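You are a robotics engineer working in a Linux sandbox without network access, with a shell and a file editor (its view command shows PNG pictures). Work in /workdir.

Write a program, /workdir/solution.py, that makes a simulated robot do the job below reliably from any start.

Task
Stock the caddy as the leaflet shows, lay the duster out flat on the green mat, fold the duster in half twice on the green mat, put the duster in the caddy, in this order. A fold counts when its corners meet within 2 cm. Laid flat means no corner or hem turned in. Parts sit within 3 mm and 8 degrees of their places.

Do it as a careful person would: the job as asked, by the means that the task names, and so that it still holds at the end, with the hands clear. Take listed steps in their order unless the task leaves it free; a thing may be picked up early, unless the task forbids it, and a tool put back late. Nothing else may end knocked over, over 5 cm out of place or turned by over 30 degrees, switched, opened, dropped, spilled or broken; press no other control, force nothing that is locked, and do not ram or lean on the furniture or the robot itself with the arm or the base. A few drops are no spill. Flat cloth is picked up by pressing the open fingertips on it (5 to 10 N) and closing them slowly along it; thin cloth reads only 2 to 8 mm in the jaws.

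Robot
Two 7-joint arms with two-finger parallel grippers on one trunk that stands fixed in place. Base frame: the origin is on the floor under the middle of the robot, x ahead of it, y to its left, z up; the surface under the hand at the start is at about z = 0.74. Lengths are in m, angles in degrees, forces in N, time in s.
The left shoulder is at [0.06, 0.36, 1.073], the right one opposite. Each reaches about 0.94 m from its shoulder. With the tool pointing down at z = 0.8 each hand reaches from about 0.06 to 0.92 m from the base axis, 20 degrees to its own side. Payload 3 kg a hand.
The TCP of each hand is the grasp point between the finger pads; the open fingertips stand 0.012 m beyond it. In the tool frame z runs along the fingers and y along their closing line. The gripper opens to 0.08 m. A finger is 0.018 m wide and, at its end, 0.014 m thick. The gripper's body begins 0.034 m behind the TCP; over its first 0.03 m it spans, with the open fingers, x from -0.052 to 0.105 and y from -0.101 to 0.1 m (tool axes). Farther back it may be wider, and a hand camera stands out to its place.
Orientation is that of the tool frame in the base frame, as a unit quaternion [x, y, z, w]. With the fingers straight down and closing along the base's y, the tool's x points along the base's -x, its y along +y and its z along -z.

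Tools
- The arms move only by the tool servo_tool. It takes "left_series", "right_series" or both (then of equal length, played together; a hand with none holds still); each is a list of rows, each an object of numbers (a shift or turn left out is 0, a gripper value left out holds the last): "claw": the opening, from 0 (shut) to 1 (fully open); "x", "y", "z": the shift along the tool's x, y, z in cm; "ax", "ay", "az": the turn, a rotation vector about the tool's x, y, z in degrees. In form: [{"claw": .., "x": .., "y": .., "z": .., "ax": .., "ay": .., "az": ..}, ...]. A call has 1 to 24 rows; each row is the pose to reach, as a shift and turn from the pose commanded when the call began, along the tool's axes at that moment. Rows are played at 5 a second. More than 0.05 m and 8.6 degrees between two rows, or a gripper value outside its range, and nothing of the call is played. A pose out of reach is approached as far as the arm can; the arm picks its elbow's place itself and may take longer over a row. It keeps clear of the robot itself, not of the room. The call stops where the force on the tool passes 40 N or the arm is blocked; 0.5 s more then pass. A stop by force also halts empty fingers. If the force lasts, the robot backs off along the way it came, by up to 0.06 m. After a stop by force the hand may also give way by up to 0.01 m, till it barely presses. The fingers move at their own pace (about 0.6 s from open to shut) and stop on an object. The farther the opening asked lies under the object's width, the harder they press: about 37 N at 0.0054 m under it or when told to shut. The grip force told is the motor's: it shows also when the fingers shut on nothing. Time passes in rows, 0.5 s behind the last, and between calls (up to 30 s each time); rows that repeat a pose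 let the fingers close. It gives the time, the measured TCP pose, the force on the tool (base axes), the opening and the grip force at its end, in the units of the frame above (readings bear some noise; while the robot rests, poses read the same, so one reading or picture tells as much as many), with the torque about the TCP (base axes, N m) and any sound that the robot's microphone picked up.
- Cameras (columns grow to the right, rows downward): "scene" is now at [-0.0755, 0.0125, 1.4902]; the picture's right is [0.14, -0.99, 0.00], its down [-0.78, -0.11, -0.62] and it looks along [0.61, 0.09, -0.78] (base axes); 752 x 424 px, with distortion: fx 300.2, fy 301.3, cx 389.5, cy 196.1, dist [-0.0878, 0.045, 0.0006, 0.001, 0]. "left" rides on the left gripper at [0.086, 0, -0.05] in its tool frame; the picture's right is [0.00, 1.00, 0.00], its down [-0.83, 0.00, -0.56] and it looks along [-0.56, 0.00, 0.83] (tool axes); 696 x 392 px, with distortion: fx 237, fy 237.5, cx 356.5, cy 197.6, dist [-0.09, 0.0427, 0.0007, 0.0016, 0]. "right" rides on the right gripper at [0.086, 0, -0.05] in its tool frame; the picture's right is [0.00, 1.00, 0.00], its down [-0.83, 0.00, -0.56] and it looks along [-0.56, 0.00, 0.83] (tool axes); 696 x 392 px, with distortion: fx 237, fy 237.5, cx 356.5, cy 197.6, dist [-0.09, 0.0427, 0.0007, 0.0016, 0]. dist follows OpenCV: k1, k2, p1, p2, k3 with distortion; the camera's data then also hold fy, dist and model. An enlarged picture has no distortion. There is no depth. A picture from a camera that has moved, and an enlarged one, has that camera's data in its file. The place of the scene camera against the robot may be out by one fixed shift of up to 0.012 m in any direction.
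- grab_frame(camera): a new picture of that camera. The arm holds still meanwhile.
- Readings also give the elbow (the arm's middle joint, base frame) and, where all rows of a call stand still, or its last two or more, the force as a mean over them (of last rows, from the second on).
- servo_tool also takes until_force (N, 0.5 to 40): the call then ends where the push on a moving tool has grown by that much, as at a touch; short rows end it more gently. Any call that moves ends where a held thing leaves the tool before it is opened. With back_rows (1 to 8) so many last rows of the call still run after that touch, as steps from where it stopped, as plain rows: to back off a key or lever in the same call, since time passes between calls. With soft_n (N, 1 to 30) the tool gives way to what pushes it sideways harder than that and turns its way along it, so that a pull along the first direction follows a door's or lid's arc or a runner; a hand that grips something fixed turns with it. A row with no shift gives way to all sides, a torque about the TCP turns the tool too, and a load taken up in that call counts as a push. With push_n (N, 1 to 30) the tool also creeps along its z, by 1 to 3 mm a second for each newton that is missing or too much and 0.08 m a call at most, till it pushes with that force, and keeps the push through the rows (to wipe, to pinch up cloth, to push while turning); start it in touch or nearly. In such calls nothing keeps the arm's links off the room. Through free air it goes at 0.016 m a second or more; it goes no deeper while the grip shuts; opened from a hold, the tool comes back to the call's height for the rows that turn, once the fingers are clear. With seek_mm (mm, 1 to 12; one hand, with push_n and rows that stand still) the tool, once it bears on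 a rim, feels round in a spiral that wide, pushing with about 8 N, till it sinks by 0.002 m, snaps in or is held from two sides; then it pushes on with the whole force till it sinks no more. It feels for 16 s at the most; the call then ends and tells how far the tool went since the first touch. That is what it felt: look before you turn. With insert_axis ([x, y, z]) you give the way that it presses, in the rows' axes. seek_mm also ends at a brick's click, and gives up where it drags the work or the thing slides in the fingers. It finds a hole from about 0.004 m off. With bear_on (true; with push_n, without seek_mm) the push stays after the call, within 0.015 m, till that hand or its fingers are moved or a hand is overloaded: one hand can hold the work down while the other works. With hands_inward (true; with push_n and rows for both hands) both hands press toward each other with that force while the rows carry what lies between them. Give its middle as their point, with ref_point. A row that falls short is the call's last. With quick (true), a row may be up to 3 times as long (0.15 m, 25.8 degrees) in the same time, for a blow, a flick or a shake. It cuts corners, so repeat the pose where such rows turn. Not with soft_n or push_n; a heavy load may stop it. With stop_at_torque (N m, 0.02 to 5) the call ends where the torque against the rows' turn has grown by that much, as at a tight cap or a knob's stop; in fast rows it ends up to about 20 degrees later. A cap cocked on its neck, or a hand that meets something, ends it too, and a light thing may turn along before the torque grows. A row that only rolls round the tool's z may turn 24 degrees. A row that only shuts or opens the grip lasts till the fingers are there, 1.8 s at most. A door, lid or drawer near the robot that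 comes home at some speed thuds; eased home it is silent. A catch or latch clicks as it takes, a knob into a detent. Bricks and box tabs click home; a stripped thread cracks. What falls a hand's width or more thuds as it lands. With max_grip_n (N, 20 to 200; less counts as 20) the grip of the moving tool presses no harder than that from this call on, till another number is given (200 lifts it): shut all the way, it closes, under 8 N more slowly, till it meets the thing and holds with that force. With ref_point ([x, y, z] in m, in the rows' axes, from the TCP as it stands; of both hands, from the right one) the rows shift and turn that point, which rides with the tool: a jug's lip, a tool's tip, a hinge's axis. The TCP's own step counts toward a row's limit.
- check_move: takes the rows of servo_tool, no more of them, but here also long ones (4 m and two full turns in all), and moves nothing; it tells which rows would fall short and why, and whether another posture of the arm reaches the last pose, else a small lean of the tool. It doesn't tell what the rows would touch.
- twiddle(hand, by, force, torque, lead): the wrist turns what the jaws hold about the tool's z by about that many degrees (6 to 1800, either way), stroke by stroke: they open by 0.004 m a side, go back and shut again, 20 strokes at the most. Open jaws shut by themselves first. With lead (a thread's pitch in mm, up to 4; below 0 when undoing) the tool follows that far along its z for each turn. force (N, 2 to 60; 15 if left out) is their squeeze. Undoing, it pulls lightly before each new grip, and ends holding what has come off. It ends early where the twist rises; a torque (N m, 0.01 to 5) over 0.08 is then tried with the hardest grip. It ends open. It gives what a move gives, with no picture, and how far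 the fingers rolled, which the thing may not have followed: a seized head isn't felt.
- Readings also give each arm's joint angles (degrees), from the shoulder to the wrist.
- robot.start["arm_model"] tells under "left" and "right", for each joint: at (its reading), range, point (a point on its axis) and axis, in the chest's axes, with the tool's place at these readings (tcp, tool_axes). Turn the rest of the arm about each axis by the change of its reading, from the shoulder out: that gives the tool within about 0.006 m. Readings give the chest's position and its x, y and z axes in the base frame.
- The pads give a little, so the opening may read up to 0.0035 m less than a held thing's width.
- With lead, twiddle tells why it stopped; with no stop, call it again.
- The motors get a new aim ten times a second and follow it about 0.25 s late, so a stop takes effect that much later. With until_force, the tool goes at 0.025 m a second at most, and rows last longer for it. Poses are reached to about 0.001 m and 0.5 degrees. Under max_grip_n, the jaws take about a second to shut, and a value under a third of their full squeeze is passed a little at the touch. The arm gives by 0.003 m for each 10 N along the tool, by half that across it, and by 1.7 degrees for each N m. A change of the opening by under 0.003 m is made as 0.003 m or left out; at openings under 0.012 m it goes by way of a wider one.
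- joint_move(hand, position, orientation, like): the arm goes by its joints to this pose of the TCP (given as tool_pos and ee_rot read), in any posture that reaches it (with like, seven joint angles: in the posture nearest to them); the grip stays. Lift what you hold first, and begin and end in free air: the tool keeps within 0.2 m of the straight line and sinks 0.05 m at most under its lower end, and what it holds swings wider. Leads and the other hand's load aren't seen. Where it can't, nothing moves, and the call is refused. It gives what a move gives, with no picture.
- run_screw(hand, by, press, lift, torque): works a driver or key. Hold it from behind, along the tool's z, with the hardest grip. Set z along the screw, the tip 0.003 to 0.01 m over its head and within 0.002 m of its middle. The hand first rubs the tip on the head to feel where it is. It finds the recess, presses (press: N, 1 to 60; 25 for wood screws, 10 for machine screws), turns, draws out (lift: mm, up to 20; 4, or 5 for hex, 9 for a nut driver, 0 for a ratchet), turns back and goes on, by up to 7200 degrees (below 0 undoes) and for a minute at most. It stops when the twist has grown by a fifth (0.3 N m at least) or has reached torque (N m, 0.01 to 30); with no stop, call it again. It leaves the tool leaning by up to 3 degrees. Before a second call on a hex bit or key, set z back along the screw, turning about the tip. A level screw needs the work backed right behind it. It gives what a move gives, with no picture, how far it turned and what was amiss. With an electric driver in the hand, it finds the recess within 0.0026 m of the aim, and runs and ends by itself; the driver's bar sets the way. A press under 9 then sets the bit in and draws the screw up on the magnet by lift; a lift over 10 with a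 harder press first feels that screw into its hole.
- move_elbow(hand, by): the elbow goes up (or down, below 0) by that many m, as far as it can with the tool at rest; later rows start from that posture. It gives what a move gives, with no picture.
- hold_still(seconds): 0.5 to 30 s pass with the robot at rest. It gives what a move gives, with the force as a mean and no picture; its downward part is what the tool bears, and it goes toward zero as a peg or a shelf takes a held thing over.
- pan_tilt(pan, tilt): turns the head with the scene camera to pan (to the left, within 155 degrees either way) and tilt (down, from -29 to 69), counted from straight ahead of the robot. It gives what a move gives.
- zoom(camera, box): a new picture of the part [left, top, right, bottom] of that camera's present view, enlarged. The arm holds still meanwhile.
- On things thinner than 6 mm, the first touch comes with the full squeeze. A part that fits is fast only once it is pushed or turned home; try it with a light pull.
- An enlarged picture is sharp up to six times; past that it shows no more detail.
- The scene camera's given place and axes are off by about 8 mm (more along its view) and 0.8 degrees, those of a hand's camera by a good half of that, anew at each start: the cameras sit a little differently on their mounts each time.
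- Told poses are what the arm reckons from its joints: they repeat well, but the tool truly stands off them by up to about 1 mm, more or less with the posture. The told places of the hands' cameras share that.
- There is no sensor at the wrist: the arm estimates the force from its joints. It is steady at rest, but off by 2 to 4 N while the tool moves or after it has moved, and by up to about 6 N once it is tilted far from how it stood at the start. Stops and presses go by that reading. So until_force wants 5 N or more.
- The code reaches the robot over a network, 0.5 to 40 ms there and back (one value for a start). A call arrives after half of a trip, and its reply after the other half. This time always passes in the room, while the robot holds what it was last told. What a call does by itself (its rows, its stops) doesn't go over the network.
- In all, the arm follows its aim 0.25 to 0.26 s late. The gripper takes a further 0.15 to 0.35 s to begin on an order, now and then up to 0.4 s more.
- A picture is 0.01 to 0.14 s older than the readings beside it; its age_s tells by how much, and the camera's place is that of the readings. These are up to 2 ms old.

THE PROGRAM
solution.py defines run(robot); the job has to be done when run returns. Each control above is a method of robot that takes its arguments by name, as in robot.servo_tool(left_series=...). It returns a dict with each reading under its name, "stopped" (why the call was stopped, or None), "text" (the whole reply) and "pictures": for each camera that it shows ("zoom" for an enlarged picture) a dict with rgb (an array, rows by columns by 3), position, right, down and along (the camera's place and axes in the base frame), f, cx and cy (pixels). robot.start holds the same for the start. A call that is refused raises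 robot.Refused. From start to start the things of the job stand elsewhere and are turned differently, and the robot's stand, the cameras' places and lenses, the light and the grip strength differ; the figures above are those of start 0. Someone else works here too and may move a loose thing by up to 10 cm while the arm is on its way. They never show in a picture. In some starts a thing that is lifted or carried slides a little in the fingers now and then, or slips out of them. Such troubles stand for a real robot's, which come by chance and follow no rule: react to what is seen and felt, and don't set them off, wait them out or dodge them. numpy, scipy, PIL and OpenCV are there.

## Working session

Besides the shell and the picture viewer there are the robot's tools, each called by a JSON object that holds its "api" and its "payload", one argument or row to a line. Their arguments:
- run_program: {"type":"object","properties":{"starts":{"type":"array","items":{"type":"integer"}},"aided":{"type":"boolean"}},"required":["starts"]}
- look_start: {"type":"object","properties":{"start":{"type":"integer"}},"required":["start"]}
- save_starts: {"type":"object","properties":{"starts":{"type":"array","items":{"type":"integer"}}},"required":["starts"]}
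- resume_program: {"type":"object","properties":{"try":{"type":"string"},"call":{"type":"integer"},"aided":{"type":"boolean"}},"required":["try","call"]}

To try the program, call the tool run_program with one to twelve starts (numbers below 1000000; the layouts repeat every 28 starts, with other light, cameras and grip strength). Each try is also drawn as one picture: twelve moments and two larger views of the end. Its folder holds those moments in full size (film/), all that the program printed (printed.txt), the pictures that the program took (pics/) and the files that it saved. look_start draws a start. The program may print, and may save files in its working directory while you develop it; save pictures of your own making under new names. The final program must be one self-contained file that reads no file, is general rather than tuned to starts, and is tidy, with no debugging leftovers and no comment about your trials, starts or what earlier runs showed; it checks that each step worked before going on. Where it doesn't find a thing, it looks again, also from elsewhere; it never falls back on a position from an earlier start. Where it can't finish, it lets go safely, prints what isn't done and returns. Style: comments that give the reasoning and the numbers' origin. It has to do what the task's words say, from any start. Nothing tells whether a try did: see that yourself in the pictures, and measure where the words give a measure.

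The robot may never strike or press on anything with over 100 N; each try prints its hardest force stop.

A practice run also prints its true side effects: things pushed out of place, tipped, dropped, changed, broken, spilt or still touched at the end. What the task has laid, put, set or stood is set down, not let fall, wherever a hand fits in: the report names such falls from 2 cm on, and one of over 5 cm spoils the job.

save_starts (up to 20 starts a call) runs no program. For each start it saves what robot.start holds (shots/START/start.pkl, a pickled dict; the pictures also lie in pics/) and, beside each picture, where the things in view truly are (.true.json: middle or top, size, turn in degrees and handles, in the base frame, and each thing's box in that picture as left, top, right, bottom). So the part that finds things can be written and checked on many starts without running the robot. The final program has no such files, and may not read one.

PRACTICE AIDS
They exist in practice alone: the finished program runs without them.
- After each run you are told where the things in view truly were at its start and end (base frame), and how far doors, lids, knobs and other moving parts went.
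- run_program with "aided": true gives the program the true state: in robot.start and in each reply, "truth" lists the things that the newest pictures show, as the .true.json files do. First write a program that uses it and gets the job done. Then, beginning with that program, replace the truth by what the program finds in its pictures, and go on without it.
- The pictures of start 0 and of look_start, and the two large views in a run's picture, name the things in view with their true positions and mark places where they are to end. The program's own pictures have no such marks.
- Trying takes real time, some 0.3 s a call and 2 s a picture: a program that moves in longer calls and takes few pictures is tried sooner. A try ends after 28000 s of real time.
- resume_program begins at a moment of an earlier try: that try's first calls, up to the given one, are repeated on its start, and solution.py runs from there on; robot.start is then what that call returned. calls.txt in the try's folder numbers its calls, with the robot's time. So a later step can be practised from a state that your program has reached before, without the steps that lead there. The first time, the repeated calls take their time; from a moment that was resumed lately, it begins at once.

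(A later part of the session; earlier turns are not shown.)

View /workdir/view/m.png

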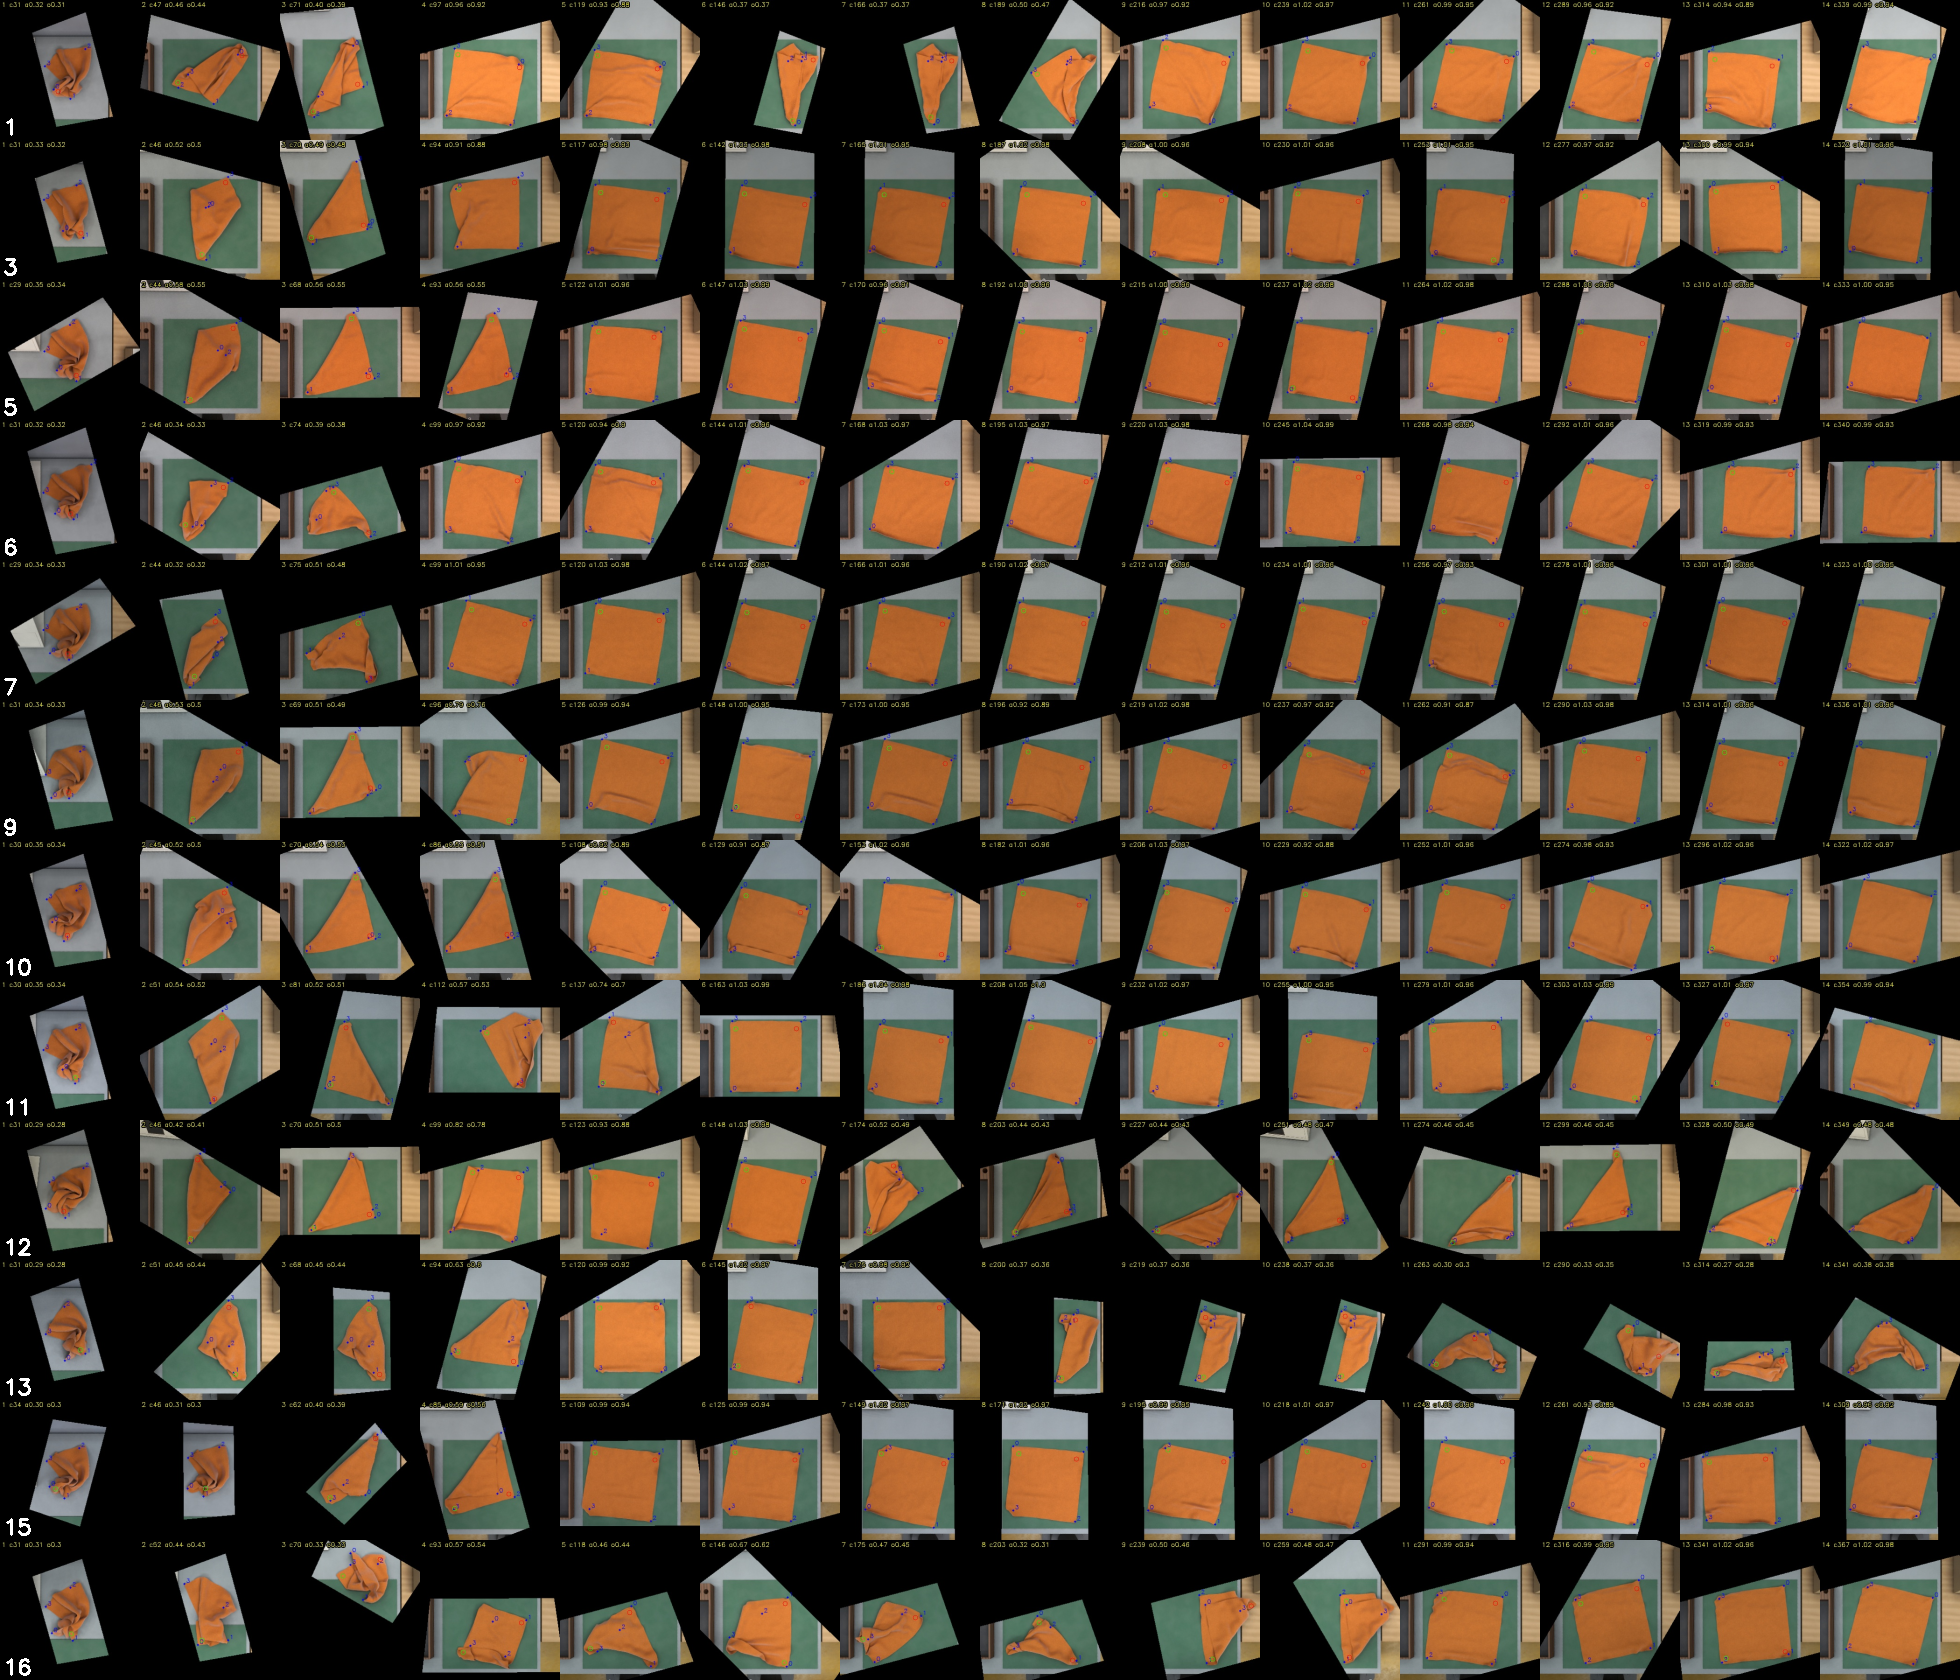

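```bash
cd /workdir; wc -l src/*.py; cat src/00_head.py src/10_geometry.py src/20_camera.py
```

```text
   70 src/00_head.py
   67 src/10_geometry.py
   94 src/20_camera.py
  337 src/30_arm.py
  111 src/40_table.py
  142 src/45_caddy.py
  232 src/50_parts.py
  326 src/55_stock.py
  110 src/60_outline.py
  331 src/65_duster.py
 1820 total
"""Stock the guitar care caddy, then lay out, fold and stow the duster.

Everything is worked out in the table's frame: its origin lies on the table top under the middle
of the green mat, x points away from the robot, y towards the caddy and z up. Lengths are in m and
angles in degrees, except that joint angles are in radians.
"""
import itertools
import math
from collections import namedtuple

import cv2
import numpy as np
from scipy import ndimage
from scipy.optimize import least_squares
from scipy.spatial.transform import Rotation, Slerp

HANDS = ("left", "right")
UP = np.array([0.0, 0.0, 1.0])

# From the robot's description.
TABLE_HEIGHT = 0.74
FULL_OPENING = 0.08
TIP = 0.012                                   # the fingertips stand this far beyond the TCP
CAMERA = np.array([0.086, 0.0, -0.05])        # a hand's camera in the tool frame
ROW_SHIFT, ROW_TURN, ROWS = 0.045, 7.8, 24    # a little under the limits of servo_tool

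# Sizes of the things of the job, measured in close pictures and by touch.
MAT_HALF = np.array([0.16, 0.17])
MAT_TOP = 0.002
TABLE_EDGES = np.array([-0.18, -0.185])       # the near one and the right one
RIM = 0.03                                    # height of the caddy
FELT = 0.006                                  # height of the caddy's floor
CADDY_HALF = np.array([0.128, 0.105])
SIDE = 0.25                                   # the duster is a square


class Unfinished(Exception):
    """A step of the job can't be done."""


# Colours relative to the grey of the table under the same light.
WHITE, BLACK, GRAPHITE = (1.2, 1.15, 1.1), (0.27, 0.26, 0.26), (0.42, 0.42, 0.43)
YELLOW, BRASS, RED, BLUE = (1.1, 0.85, 0.28), (0.8, 0.63, 0.3), (0.8, 0.3, 0.27), (0.33, 0.5, 0.8)
BLACK_TOP, WHITE_TOP = (BLACK, (0.48, 0.48, 0.48)), (WHITE, (1.6, 1.55, 1.5))
RED_TOP, BLUE_TOP = (RED, (1.3, 0.68, 0.64)), (BLUE, (0.6, 0.85, 1.25))
BORE = (0.19, 0.11, 0.03), (0.2, 0.17, 0.11), (0.6, 0.6, 0.6)

# The parts in the leaflet's order, which fills the row of holes from left to right. `hole` is the
# place along that row, `grip` the TCP's height over the part's foot, `top` the colours of its upper
# end, and `sections` its body and cap as (from height, to height, half width, colour).
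Part = namedtuple("Part", "name hole grip square top sections")
PARTS = [
    Part("guitar polish bottle", 0.0820, 0.063, False, BLACK_TOP, [(0, 0.063, 0.016, WHITE), (0.0713, 0.090, 0.0098, BLACK)]),
    Part("fret oil bottle", 0.0408, 0.052, False, BLACK_TOP, [(0, 0.052, 0.013, YELLOW), (0.0584, 0.074, 0.008, BLACK)]),
    Part("string wax stick", 0.0064, 0.058, False, RED_TOP, [(0, 0.068, 0.009, RED)]),
    Part("soundhole humidifier", -0.0253, 0.060, True, BLUE_TOP, [(0, 0.074, 0.0105, BLUE)]),
    Part("brass slide", -0.0600, 0.052, False, BORE, [(0, 0.060, 0.012, BRASS)]),
    Part("graphite tube", -0.0917, 0.056, False, WHITE_TOP, [(0, 0.038, 0.0075, GRAPHITE), (0.0426, 0.054, 0.0047, WHITE)]),
]
HOLE_ROW = 0.100                              # from the caddy's middle towards its far end
PLAY = 0.001                                  # a hole is this much wider than its part, each side


def girth(part):
    """Half the part's width."""
    return part.sections[0][2]


def stature(part):
    return part.sections[-1][1]

# ---------------------------------------------------------------------------------- geometry

def unit(v):
    return np.asarray(v, float) / np.linalg.norm(v)


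def length(v):
    return float(np.linalg.norm(v))


def at(xy, z):
    return np.array([xy[0], xy[1], z], float)


def way(degrees):
    return np.array([math.cos(math.radians(degrees)), math.sin(math.radians(degrees))])


def heading(v):
    return math.degrees(math.atan2(v[1], v[0]))


def leftward(v):
    return np.array([-v[1], v[0]])


def wrap(degrees, period=360):
    return (degrees + period / 2) % period - period / 2


def spin(degrees, axis=UP):
    return Rotation.from_rotvec(np.radians(degrees) * unit(axis)).as_matrix()


def angle_between(a, b):
    return math.degrees(Rotation.from_matrix(a.T @ b).magnitude())


def downward(side, lean=0.0):
    """Tool axes with the fingers down and the camera towards the heading `side`.

    `lean` tips the fingers towards the camera's side. It turns about the closing line, so both
    fingers stay level and can still grip an upright thing or press on the mat together."""
    return spin(side) @ spin(-lean, [0, 1, 0]) @ np.diag([1.0, -1.0, -1.0])


class Solid:
    """A box, or a cylinder along its third axis, that the arms keep clear of."""

    def __init__(self, centre, half, axes=np.eye(3), rod=False):
        self.centre, self.half, self.axes, self.rod = np.array(centre), np.array(half), axes, rod

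    def distance(self, points):
        local = np.abs((points - self.centre) @ self.axes)
        if self.rod:
            local[..., 0] = local[..., 1] = np.hypot(local[..., 0], local[..., 1])
        out = local - self.half
        if self.rod:
            out = out[..., 1:]
        return np.linalg.norm(np.maximum(out, 0), axis=-1) + np.minimum(out.max(-1), 0)


def block(x, y, top):
    """The box that stands on the table between these x and these y."""
    return Solid([np.mean(x), np.mean(y), top / 2], [np.ptp(x) / 2, np.ptp(y) / 2, top / 2])


# ----------------------------------------------------------------------------------- cameras

class View:
    """A picture with its camera's place and axes (right, down, along) and the table's grey in it."""

    def __init__(self, camera, picture, position, axes, grey, opening):
        self.camera, self.picture, self.position, self.axes, self.grey = camera, picture, position, axes, grey
        self.rgb = np.asarray(picture["rgb"], np.float32)
        self.focal = np.array([picture["f"], picture.get("fy", picture["f"])])
        self.middle = np.array([picture["cx"], picture["cy"]])
        self.dist = picture.get("dist", [0.0] * 5)
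        self.shades = np.log(cv2.GaussianBlur(self.rgb, (0, 0), 0.6) / np.float32(grey) + 0.08)
        self.likenesses = {}
        self.opening = opening

    def pixels(self, points):
        """Where the points show in the picture, and whether they do."""
        local = (np.asarray(points) - self.position) @ self.axes
        depth = np.maximum(local[..., 2], 1e-3)
        x, y = local[..., 0] / depth, local[..., 1] / depth
        k1, k2, p1, p2 = self.dist[:4]
        r2 = x * x + y * y
        k = 1 + k1 * r2 + k2 * r2 * r2
        uv = np.stack([x * k + 2 * p1 * x * y + p2 * (r2 + 2 * x * x),
                       y * k + p1 * (r2 + 2 * y * y) + 2 * p2 * x * y], -1) * self.focal + self.middle
        seen = (local[..., 2] > 0.02) & (uv >= 0).all(-1) & (uv <= np.array(self.rgb.shape[1::-1]) - 1).all(-1)
        if self.camera in HANDS:
            # The fingers, 0.105 from the camera, begin 17 degrees below its axis, and the body at 37.
            seen &= y < np.where(np.abs(x) < self.opening / 2 / 0.105, math.tan(math.radians(36)), math.tan(math.radians(15.5)))
        return uv, seen

    def colours(self, points, image=None):
        """The colours at these points (or the values of another image of the same size)."""
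        image = self.rgb if image is None else image
        uv, seen = self.pixels(points)
        layers = image.reshape(image.shape[:2] + (-1,))
        values = np.stack([ndimage.map_coordinates(layers[..., i], [uv[..., 1], uv[..., 0]], order=1, mode="nearest")
                           for i in range(layers.shape[2])], -1)
        return (values if image.ndim == 3 else values[..., 0]), seen

    def likeness(self, colour):
        """From 0 to 1 for each pixel. Shade changes brightness far more than hue, so hue counts more."""
        if colour not in self.likenesses:
            off = self.shades - np.log(np.float32(colour) + 0.08)
            light = off.mean(-1)
            hue = np.linalg.norm(off - light[..., None], axis=-1)
            coloured = np.ptp(colour) > 0.2 * max(colour)
            self.likenesses[colour] = 1 / (1 + (light / (0.55 if coloured else 0.35)) ** 4 + (hue / (0.22 if coloured else 0.1)) ** 4)
        return self.likenesses[colour]


def level_grid(centre, half, z, step):
    """Points on a level plane; rows run along x and columns along y."""
    half = np.broadcast_to(half, 2)
    x, y = (centre[i] + np.arange(-round(half[i] / step), round(half[i] / step) + 1) * step for i in (0, 1))
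    return np.stack(np.broadcast_arrays(x[:, None], y[None, :], z), -1).astype(float)


def blobs(mask):
    """The connected parts of a mask, largest first."""
    labels, count = ndimage.label(mask)
    order = np.argsort(-np.bincount(labels.ravel(), minlength=count + 1)[1:])
    return (labels == i + 1 for i in order)


def edge_offsets(view, points, normals, reach, signal, contrast, run=0.003):
    """How far along its normal from each point `signal` of the colour falls; NaN where it doesn't.

    The profile is averaged over `run` either way along the edge, against the grain of the picture."""
    steps = np.linspace(-reach, reach, 41)
    along = np.cross(normals, UP)[:, None, None] * np.linspace(-run, run, 5)[None, None, :, None]
    rgb, seen = view.colours(points[:, None, None] + normals[:, None, None] * steps[None, :, None, None] + along)
    profiles = signal(rgb).mean(2)
    offsets = np.full(len(points), np.nan)
    for i, profile in enumerate(profiles):
        inside, outside = np.median(profile[:7]), np.median(profile[-7:])
        level = profile - (inside + outside) / 2
        falls = np.flatnonzero((level[:-1] > 0) & (level[1:] <= 0))
        if seen[i].all() and inside - outside > contrast and len(falls) == 1:
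            j = falls[0]
            offsets[i] = steps[j] + (steps[1] - steps[0]) * level[j] / (level[j] - level[j + 1])
    return offsets


def greenness(rgb):
    """High on the mat, and about nil on all that borders on it: grey table, wood, floor, duster."""
    return np.maximum(0, 2 * rgb[..., 1] - rgb[..., 0] - np.maximum(rgb[..., 0], rgb[..., 2]))


def soften(misses):
    """Residuals whose squares grow ever more slowly beyond 1, so that stray points count little."""
    return np.sign(misses) * np.sqrt(np.log1p(misses ** 2))
```

```bash
cd /workdir; cat src/30_arm.py src/40_table.py
```

```text
# -------------------------------------------------------------------------------------- arms

def hand_points(opening):
    """Points on the outside of the gripper in the tool frame, close enough to meet a thin tube.

    The body is 0.064 thick; only its plug and the camera stand out to the told limits."""
    body = itertools.product(np.linspace(-0.032, 0.032, 6), np.linspace(-0.101, 0.101, 17), [-0.034])
    shoulders = itertools.product([-0.032, 0.032], np.linspace(-0.101, 0.101, 5), [-0.1])
    plug = itertools.product([-0.052], [-0.03, 0.0, 0.03], [-0.045, -0.1])
    camera = itertools.product([0.05, 0.065, 0.08, 0.093, 0.105], [-0.024, -0.008, 0.008, 0.024], [-0.034])
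    profile = [(0, TIP), (0.007, TIP), (0.014, TIP), (0.014, -0.004), (0.021, -0.015), (0.028, -0.025)]
    fingers = [(x, s * (opening / 2 + y), z) for x in (-0.009, 0, 0.009) for s in (-1, 1) for y, z in profile]
    return np.array([*body, *shoulders, *plug, *camera, (0.112, 0, -0.07), *fingers])


class Arm:
    """Kinematics of one arm from robot.start["arm_model"], for many postures at once."""

    # Balls that fill the hand and the wrist: x, y, z in the tool frame, and the radius.
    HAND_BALLS = np.array([[0, 0, -0.012, 0.026], [0.086, 0, -0.055, 0.028], [-0.035, 0, -0.075, 0.02]]
                          + [[0, y, -0.066, 0.036] for y in (-0.07, -0.035, 0, 0.035, 0.07)]
                          + [[0, 0, -0.13, 0.05], [0, 0, -0.185, 0.055], [0, 0, -0.24, 0.055]])
    RADII = np.r_[HAND_BALLS[:, 3], 0.075, 0.07, 0.065, 0.065, 0.08, 0.07, 0.07, 0.08]

    def __init__(self, model, origin, axes):
        self.zero = np.radians(model["at"])
        self.low, self.high = np.radians(model["range"]).T
        self.points = np.array(model["point"]) @ axes.T + origin
        self.axes = np.array([unit(axes @ a) for a in model["axis"]])
        self.tcp = axes @ model["tcp"] + origin
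        self.tool = Rotation.from_matrix(axes @ np.transpose(model["tool_axes"])).as_matrix()
        self.shoulder = self.points[0]

    def forward(self, q):
        """TCP, tool axes, and the point and axis of each joint."""
        turn, shift = np.tile(np.eye(3), (len(q), 1, 1)), np.zeros((len(q), 3))
        points, axes = np.zeros((2, len(q), 7, 3))
        for i in range(7):
            points[:, i], axes[:, i] = turn @ self.points[i] + shift, turn @ self.axes[i]
            cross, by = np.cross(np.eye(3), self.axes[i]), (q[:, i] - self.zero[i])[:, None, None]
            turn = turn @ (np.eye(3) + np.sin(by) * cross + (1 - np.cos(by)) * (cross @ cross))
            shift = points[:, i] - turn @ self.points[i]
        return turn @ self.tcp + shift, turn @ self.tool, points, axes

    def guess(self, p, R):
        """The elbow-up posture, swung towards p and rolled towards R."""
        q = np.tile(np.radians([0.0, 15, 0, 125, 0, 40, 0]), (len(p), 1))
        tcp, tool, _, axes = (a[0] for a in self.forward(q[:1]))
        out = p - self.shoulder
        swing = wrap(np.degrees(np.arctan2(out[:, 1], out[:, 0])) - heading(tcp - self.shoulder))
        roll = np.degrees(np.arctan2(R[:, 1, 1], R[:, 0, 1])) - heading(tool[:, 1]) - swing
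        middle = np.degrees(self.low[6] + self.high[6]) / 2
        q[:, 0] = np.radians(swing * np.sign(axes[0, 2]))
        q[:, 6] = np.radians(middle + wrap(roll * np.sign(axes[6, 2]) - middle))
        return q

    def solve(self, p, R, q, steps=12):
        """Postures near q that bring the tool to p and R, and by how much they miss.

        Damped least squares; the spare freedom keeps the elbow upright, as the robot does."""
        for _ in range(steps):
            q = np.clip(q, self.low, self.high)
            tcp, tool, points, axes = self.forward(q)
            miss = np.c_[p - tcp, 0.3 * Rotation.from_matrix(R @ tool.transpose(0, 2, 1)).as_rotvec()]
            J = np.concatenate([np.cross(axes, tcp[:, None] - points), 0.3 * axes], 2).transpose(0, 2, 1)
            wish = -0.3 * q * [0, 0, 1, 0, 0, 0, 0]
            step = np.linalg.solve(J @ J.transpose(0, 2, 1) + 3e-4 * np.eye(6), miss[..., None] - J @ wish[..., None])
            step = (J.transpose(0, 2, 1) @ step)[..., 0] + wish
            q = q + step / np.maximum(1, np.abs(step).max(1) / 0.4)[:, None]
        return np.clip(q, self.low, self.high), np.linalg.norm(miss, axis=1)

    def strain(self, q):
        """0 in the free range; 1 for each joint at its limit or for an elbow all but straight."""
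        low = np.where(np.arange(7) == 3, np.radians(30), self.low)
        room = np.degrees(np.minimum(q - low, self.high - q)) / [15, 15, 15, 9, 15, 15, 20]
        return (np.maximum(0, 1 - room) ** 2).sum(-1)

    def balls(self, q):
        """Centres of the balls that fill the arm, from the fingers up to the shoulder."""
        tcp, tool, points, _ = self.forward(q)
        shoulder, upper, elbow, wrist = points[:, 0], points[:, 2], points[:, 3], points[:, 5]
        links = [wrist + (elbow - wrist) * f for f in (0, 0.25, 0.5, 0.75, 1)]
        links += [shoulder + (upper - shoulder) * f for f in (0.8, 0.4, 0)]
        return np.concatenate([tcp[:, None] + self.HAND_BALLS[:, :3] @ tool.transpose(0, 2, 1), np.stack(links, 1)], 1)


def arms_apart(balls, others):
    """The gap between two arms for each pair of postures."""
    gaps = np.linalg.norm(balls[:, :, None] - others[:, None], axis=-1) - Arm.RADII[:, None] - Arm.RADII
    return gaps.min((1, 2))


def other(hand):
    return HANDS[hand == "left"]


class Rig:
    """The robot as seen from the table: readings, pictures, planning and moves."""

    def __init__(self, robot):
        self.robot, self.last = robot, robot.start
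        self.mounts = {hand: np.zeros(6) for hand in HANDS}   # each camera's shift and turn off its told place
        self.greys = {camera: np.full(3, 140.0) for camera in HANDS + ("scene",)}
        self.loads = {hand: np.zeros((0, 3)) for hand in HANDS}   # points of what a hand holds, in its frame
        self.solids = {}
        self.set_frame(np.array([0, 0, TABLE_HEIGHT]), np.eye(3))

    def set_frame(self, origin, axes):
        self.origin, self.axes = origin, axes
        start = self.robot.start
        chest = axes.T @ (start["chest position"] - origin), axes.T @ np.transpose(start["chest axes"])
        self.arms = {hand: Arm(start["arm_model"][hand], *chest) for hand in HANDS}

    def shift_frame(self, shift, turn):
        self.set_frame(self.origin + self.axes @ shift, self.axes @ spin(turn))

    def call(self, name, **arguments):
        try:
            reply = getattr(self.robot, name)(**arguments)
        except self.robot.Refused as refusal:
            return {"stopped": "refused: %s" % refusal}
        if "left_tool_pos" in reply:
            self.last = reply
        return reply

    # Readings and pictures.

    def pose(self, hand):
        return (self.axes.T @ (self.last[hand + "_tool_pos"] - self.origin),
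                self.axes.T @ Rotation.from_quat(self.last[hand + "_ee_rot"]).as_matrix())

    def joints(self, hand):
        return np.radians(self.last[hand + "_joint angles"])[None]

    def opening(self, hand):
        return self.last[hand + "_width"]

    def force(self, hand):
        return self.axes.T @ self.last[hand + "_ft_force"]

    def view(self, camera, picture):
        position = self.axes.T @ (picture["position"] - self.origin)
        axes = self.axes.T @ np.stack([picture[k] for k in ("right", "down", "along")], 1)
        if camera in HANDS:
            mount = self.mounts[camera]
            position, axes = position + axes @ mount[:3], axes @ Rotation.from_rotvec(mount[3:]).as_matrix()
        return View(camera, picture, position, axes, self.greys[camera], self.opening(camera) if camera in HANDS else 0)

    def look(self, camera):
        return self.view(camera, self.call("grab_frame", camera=camera)["pictures"][camera])

    def zoom(self, view, points):
        """An enlargement of the part of `view` that holds these points."""
        uv = view.pixels(np.reshape(points, (-1, 3)))[0]
        size = np.array(view.rgb.shape[1::-1])
        low = np.clip(uv.min(0), 0, size - 20)
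        box = np.r_[low, np.clip(uv.max(0), low + 20, size)]
        return self.view(view.camera, self.call("zoom", camera=view.camera, box=box.tolist())["pictures"]["zoom"])

    # Planning.

    def clearance(self, hand, q, opening, ignore=()):
        """For each posture, the smallest gap between this arm and the things in the room."""
        arm = self.arms[hand]
        tcp, tool = arm.forward(q)[:2]
        points = tcp[:, None] + np.r_[hand_points(opening), self.loads[hand]] @ tool.transpose(0, 2, 1)
        balls = arm.balls(q)[:, 8:-3]
        gap = np.full(len(q), 0.1)
        for name, solid in self.solids.items():
            if name not in ignore:
                gap = np.minimum(gap, (solid.distance(balls) - arm.RADII[8:-3]).min(1))
                near = solid.distance(tcp) < 0.2
                gap[near] = np.minimum(gap[near], solid.distance(points[near]).min(1))
        return gap

    def weigh(self, hand, paths, opening=FULL_OPENING, ignore=(), start=None):
        """Cost and postures of each path (a list of poses); a cost over 10 rules a path out.

        The cost rises as joints near their limits and as gaps shrink below 25 mm."""
        arm = self.arms[hand]
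        P, R = (np.array([[pose[i] for pose in path] for path in paths]) for i in (0, 1))
        q = arm.guess(P[:, 0], R[:, 0]) if start is None else np.repeat(start, len(P), 0)
        postures, cost = [], np.zeros(len(P))
        for k in range(P.shape[1]):
            q, miss = arm.solve(P[:, k], R[:, k], q, 12 if k else 25)
            tight = np.maximum(0, 1 - self.clearance(hand, q, opening, ignore) / 0.025)
            cost = np.maximum(cost, 6.5 * arm.strain(q) + 3000 * np.maximum(0, miss - 0.001) + 10 * tight ** 2)
            postures.append(q)
        return cost, np.stack(postures, 1)

    def effort(self, hand, q):
        """A small cost for how far the joints have to go to these postures."""
        return 0.2 * np.abs(q - self.joints(hand)).max(-1)

    # Moves.

    def play(self, tracks, **options):
        """Send rows of (position, axes, opening or None) for one hand or both; None unless stopped."""
        for first in range(0, max(map(len, tracks.values())), ROWS):
            series = {}
            for hand, track in tracks.items():
                p0, R0 = self.pose(hand)
                if length(track[first][0] - p0) > 0.049 or angle_between(track[first][1], R0) > 8.4:
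                    return "the %s arm has fallen short" % hand
                series[hand + "_series"] = rows = []
                for p, R, opening in track[first:first + ROWS]:
                    step = np.r_[100 * R0.T @ (p - p0), Rotation.from_matrix(R0.T @ R).as_rotvec(degrees=True)]
                    rows.append(dict(zip(("x", "y", "z", "ax", "ay", "az"), step.tolist())))
                    if opening is not None:
                        rows[-1]["claw"] = float(np.clip(opening / FULL_OPENING, 0, 1))
            stopped = self.call("servo_tool", **series, **options)["stopped"]
            if stopped:
                return stopped
        return None

    def glide(self, paths, speed=0.2, opening=None, ease=2, rest=0, **options):
        """Go through the poses of each hand's path in step, gathering speed over `ease` rows."""
        paths = {hand: [self.pose(hand)] + list(path) for hand, path in paths.items()}
        spans = np.max([[max(length(b[0] - a[0]) / min(speed / 5, ROW_SHIFT), angle_between(a[1], b[1]) / ROW_TURN, 1e-3)
                         for a, b in zip(path, path[1:])] for path in paths.values()], 0)
        marks = np.r_[0, np.cumsum(spans)]
        count = math.ceil(marks[-1]) + 2 * (ease - 1)
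        pace = np.minimum(ease, np.minimum(np.arange(1, count + 1), np.arange(count, 0, -1)))
        times = np.minimum(np.cumsum(pace) / pace.sum(), 1) * marks[-1]
        times = np.r_[times, [marks[-1]] * rest]
        tracks = {}
        for hand, path in paths.items():
            positions = np.stack([np.interp(times, marks, [p[i] for p, _ in path]) for i in range(3)], 1)
            axes = Slerp(marks, Rotation.from_matrix([R for _, R in path]))(times).as_matrix()
            tracks[hand] = [(p, R, opening) for p, R in zip(positions, axes)]
        return self.play(tracks, **options)

    def route(self, hand, goal, posture, floor=0.0, opening=FULL_OPENING):
        """Poses that lead to the goal over everything in the way, and their smallest gap.

        The hand rises, crosses as the joints would (which keeps the wrist's roll in range and the
        hand off its own shoulder) and comes down. The lowest crossing with room to spare is taken."""
        arm, (p, R), best = self.arms[hand], self.pose(hand), None
        others = self.arms[other(hand)].balls(self.joints(other(hand)))
        for height in floor + np.array([0, 0.03, 0.06, 0.1, 0.14, 0.19, 0.24, 0.3, 0.36]):
            ends = np.array([at(p, max(p[2], height)), at(goal[0], max(goal[0][2], height))])
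            q = arm.solve(ends, np.array([R, goal[1]]), np.r_[self.joints(hand), posture[None]])[0]
            share = np.linspace(0, 1, 13)[:, None]
            q = q[0] + (q[1] - q[0]) * share
            tcp, tool = arm.forward(q)[:2]
            tcp[:, 2] = ends[0, 2] + (ends[1, 2] - ends[0, 2]) * share[:, 0]
            q, miss = arm.solve(tcp, tool, q, 6)
            gaps = np.minimum(self.clearance(hand, q, opening), arms_apart(arm.balls(q), others))
            gap = (gaps - 3 * miss).min()
            if best is None or gap > best[1] + 0.003:
                best = list(zip(tcp, tool)) + [goal], gap
            if gap > 0.025:
                break
        return best

    def travel(self, hand, goal, posture=None, floor=0.0, opening=None, speed=0.22):
        """Bring the tool to the goal through free air; the other arm makes way if it has to."""
        if posture is None:
            posture = self.weigh(hand, [[goal]])[1][0, 0]
        for _ in range(3):
            span = max(self.opening(hand), opening or 0)
            path, gap = self.route(hand, goal, posture, floor, span)
            if gap < 0.015 and not self.parked(other(hand)) and not len(self.loads[other(hand)]):
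                self.park(other(hand))
                path = self.route(hand, goal, posture, floor, span)[0]
            if "left the tool" in (self.glide({hand: path}, speed, opening) or ""):
                return False
            if self.reached(hand, goal):
                return True
        return False

    def reached(self, hand, goal, within=0.005):
        p, R = self.pose(hand)
        return length(p - goal[0]) < within and angle_between(R, goal[1]) < 3

    def parking(self, hand):
        """A pose out to the arm's own side, higher than the leaflets, the tallest things about, and
        far enough out for the upper arm to lean forward: upright, the shoulder's joints may swap roles."""
        swing = heading(self.axes[0]) + (60 if hand == "left" else -60)
        return at(self.arms[hand].shoulder[:2] + 0.62 * way(swing), 0.32), downward(swing + 180)

    def parked(self, hand):
        return length(self.pose(hand)[0] - self.parking(hand)[0]) < 0.03

    def park(self, hand):
        goal = self.parking(hand)
        for attempt in range(3):
            if self.parked(hand):
                break
            if attempt:
                # The robot stalls an arm that is too near the other one, till the hands part.
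                (p, R), (q, S) = self.pose(hand), self.pose(other(hand))
                away = at(0.04 * unit((p - q)[:2]), 0.02)
                self.glide({hand: [(p + away, R)], other(hand): [(q + away * [-1, -1, 1], S)]}, 0.1)
            posture = self.weigh(hand, [[goal]])[1][0, 0]
            self.glide({hand: self.route(hand, goal, posture, opening=self.opening(hand))[0]}, 0.22)
            self.straighten(hand, 0.6)

    def straighten(self, hand, within):
        """Set the elbow upright again, as the plans have it, if it has wandered and there is room."""
        q = self.joints(hand)
        upright = self.weigh(hand, [[self.pose(hand)]])[1][0]
        between = q + (upright - q) * np.linspace(0, 1, 9)[:, None]
        if np.abs(upright - q).max() > within and self.clearance(hand, between, self.opening(hand)).min() > 0.04:
            self.call("joint_move", hand=hand, position=self.last[hand + "_tool_pos"], orientation=self.last[hand + "_ee_rot"],
                      like=np.degrees(upright[0]).tolist())

    def set_opening(self, hands, opening, rows=4):
        """The fingers begin up to 0.75 s late, so the pose is repeated till they are there."""
        rows = [{"claw": float(opening / FULL_OPENING)}] * rows
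        return self.call("servo_tool", **{hand + "_series": rows for hand in hands})["stopped"]


def vantage(target, distance, side, lean):
    """The tool's pose from which its camera has the target in the middle of its free field.

    That field runs from the picture's top (-6 degrees off the tool's z) to the fingers (50)."""
    R = downward(side, lean)
    sight = R @ [-math.sin(math.radians(22)), 0, math.cos(math.radians(22))]
    return np.asarray(target) - distance * sight - R @ CAMERA, R


def look_from(rig, hands, target, distance, sides=range(0, 360, 15), leans=(22, 10, 0), opening=None):
    """Look at the target from the first of the leans that comes easily to one of these hands."""
    options = []
    for hand in hands:
        poses = [vantage(target, distance, side, lean) for lean in leans for side in sides]
        cost, q = rig.weigh(hand, [[pose] for pose in poses])
        cost += rig.effort(hand, q[:, 0]) + 0.8 * np.repeat(np.arange(len(leans)), len(sides))
        i = np.argmin(cost)
        options.append((cost[i], hand, poses[i], q[i, 0]))
    _, hand, pose, posture = min(options, key=lambda option: option[0])
    rig.park(other(hand))
    rig.travel(hand, pose, posture, opening=opening)
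    return rig.look(hand)


# --------------------------------------------------------------------------------- the table

def mat_in(view):
    """Middle and heading of the mat in a picture of the room, or None."""
    step = 0.004
    grid = level_grid([0.5, 0], [0.55, 0.9], MAT_TOP, step)
    rgb, seen = view.colours(grid)
    green = ndimage.binary_opening(seen & (greenness(rgb) > 0.1 * rgb.sum(-1)), iterations=2)
    for blob in itertools.islice(blobs(green), 3):
        corners = cv2.boxPoints(cv2.minAreaRect(grid[blob][:, :2].astype(np.float32))).astype(float)
        sides = corners[1] - corners[0], corners[2] - corners[1]
        if all(0.28 < length(side) < 0.38 for side in sides) and blob.sum() * step ** 2 > 0.06:
            # Of the mat's four headings, the table's x is the one that points away from the robot.
            middle = corners.mean(0)
            return middle, heading(middle) + wrap(heading(sides[0]) - heading(middle), 90)
    return None


def find_table(rig):
    """Set the table's frame roughly, from the head's camera."""
    found = mat_in(rig.view("scene", rig.robot.start["pictures"]["scene"]))
    for pan in (0, 30, -30, 60, -60):
        if found:
            break
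        for hand in HANDS:
            rig.park(hand)
        rig.call("pan_tilt", pan=pan, tilt=52)
        found = mat_in(rig.look("scene"))
    if not found:
        raise Unfinished("the green mat is nowhere to be seen")
    rig.shift_frame(at(found[0], 0), found[1])
    keep_out(rig)


def keep_out(rig):
    """Behind the table stands the wall, and the benches to either side carry other people's work
    and leaflets; on the right it is an amplifier, low at its near corner. Until the caddy's half of
    the table has been looked at, it counts as full up to the height of the tallest part."""
    rig.solids.update({"wall": block([0.47, 0.6], [-1.5, 1.5], 1.5),
                       "chassis": block([0.106, 0.47], [-1.5, -0.225], 0.05),
                       "valves": block([0.09, 0.47], [-1.5, -0.29], 0.16),
                       "transformer": block([0.18, 0.47], [-1.5, -0.23], 0.13),
                       "right leaflet": block([0.29, 0.47], [-1.5, -0.2], 0.275),
                       "left bench": block([-0.2, 0.47], [0.56, 1.5], 0.05),
                       "left leaflet": block([0.25, 0.47], [0.56, 1.5], 0.275),
                       "leaflet": block([0.185, 0.47], [0.05, 0.53], 0.275),
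                       "unseen": block([-0.2, 0.47], [0.18, 0.56], 0.1)})


def mat_edges(view, reach):
    """Points of the mat's outline that show in the view, each with its side's outward normal."""
    normals = np.repeat([[1.0, 0, 0], [0, 1, 0], [-1, 0, 0], [0, -1, 0]], 20, 0)
    along = np.cross(UP, normals) * np.tile(np.linspace(-0.92, 0.92, 20), 4)[:, None]
    points = (normals + along) * at(MAT_HALF, 0) + MAT_TOP * UP
    offsets = edge_offsets(view, points, normals, reach, greenness, 20)
    found = np.isfinite(offsets)
    return (points + normals * offsets[:, None])[found], normals[found]


def fit_mount(views, mount, reach, move_mat):
    """The camera's shift and turn, and the mat's, that best line up the mat's edges in all views."""
    sights = []
    for view in views:
        points, normals = mat_edges(view, reach)
        sights.append((view, (points - view.position) @ view.axes, normals))
    # Expected errors: the camera's as told; the mat's as left by the head's camera.
    spread = np.r_[[0.005] * 3, [0.01] * 3, [0.02, 0.02, 2.0] if move_mat else [3e-4, 3e-4, 0.05]]

    def misses(x):
        out = []
        for view, rays, normals in sights:
            origin = view.position + view.axes @ x[:3] - at(x[6:8], 0)
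            rays = rays @ (view.axes @ Rotation.from_rotvec(x[3:6]).as_matrix()).T
            points = (origin + rays * ((MAT_TOP - origin[2]) / rays[:, 2:])) @ spin(x[8])
            out.append((points * normals).sum(1) - np.abs(normals[:, :2]) @ MAT_HALF)
        return np.concatenate(out)

    x = least_squares(lambda x: np.r_[soften(misses(x) / (reach / 6)), (x + np.r_[mount, 0, 0, 0]) / spread],
                      np.zeros(9), x_scale=spread).x
    return x, np.abs(misses(x))


def calibrate(rig, hand, move_mat):
    """Find how a hand's camera really sits, from views of the mat with the wrist rolled widely.

    The told place is out by some 5 mm, which is more than the play of the parts in their holes."""
    for far in (0.36, 0.32, 0.40):
        # Far views tell the camera's turn; near ones, of one corner from both sides, tell its shift.
        tours = [[vantage([0, -0.06, 0], far, side - roll, 0), vantage(corner, 0.18, side - roll, 0), vantage([0, 0, 0], far, side, 15),
                  vantage(corner, 0.18, side + roll, 0), vantage([0, 0.12, 0], far, side + roll, 0)]
                 for side in range(0, 360, 20) for roll in (-75, 75) for corner in ([-0.13, -0.14, 0], [0.13, 0.14, 0], [-0.13, 0.14, 0])]
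        cost, q = rig.weigh(hand, tours)
        best = np.argmin(cost + rig.effort(hand, q[:, 0]))
        views = []
        for pose, posture in zip(tours[best], q[best]):
            rig.travel(hand, pose, posture, opening=FULL_OPENING)
            views.append(rig.look(hand))
        for reach in (0.04, 0.015, 0.006, 0.005):
            x, misses = fit_mount(views, rig.mounts[hand], reach, move_mat)
            rig.mounts[hand] = rig.mounts[hand] + x[:6]
            if move_mat:
                rig.shift_frame(at(x[6:8], 0), x[8])
            views = [rig.view(hand, view.picture) for view in views]
        if len(misses) > 110 and np.median(misses) < 0.001:
            # The table is lighter than the mat by these factors, whatever the camera's colour cast.
            rgb, seen = views[2].colours(level_grid([0, 0], MAT_HALF, MAT_TOP, 0.01))
            rig.greys[hand] = np.median(rgb[seen & (greenness(rgb) > 20)], 0) * [1.75, 1.27, 1.56]
            return [rig.view(hand, view.picture) for view in views]
    raise Unfinished("the %s camera can't be lined up with the mat" % hand)
```

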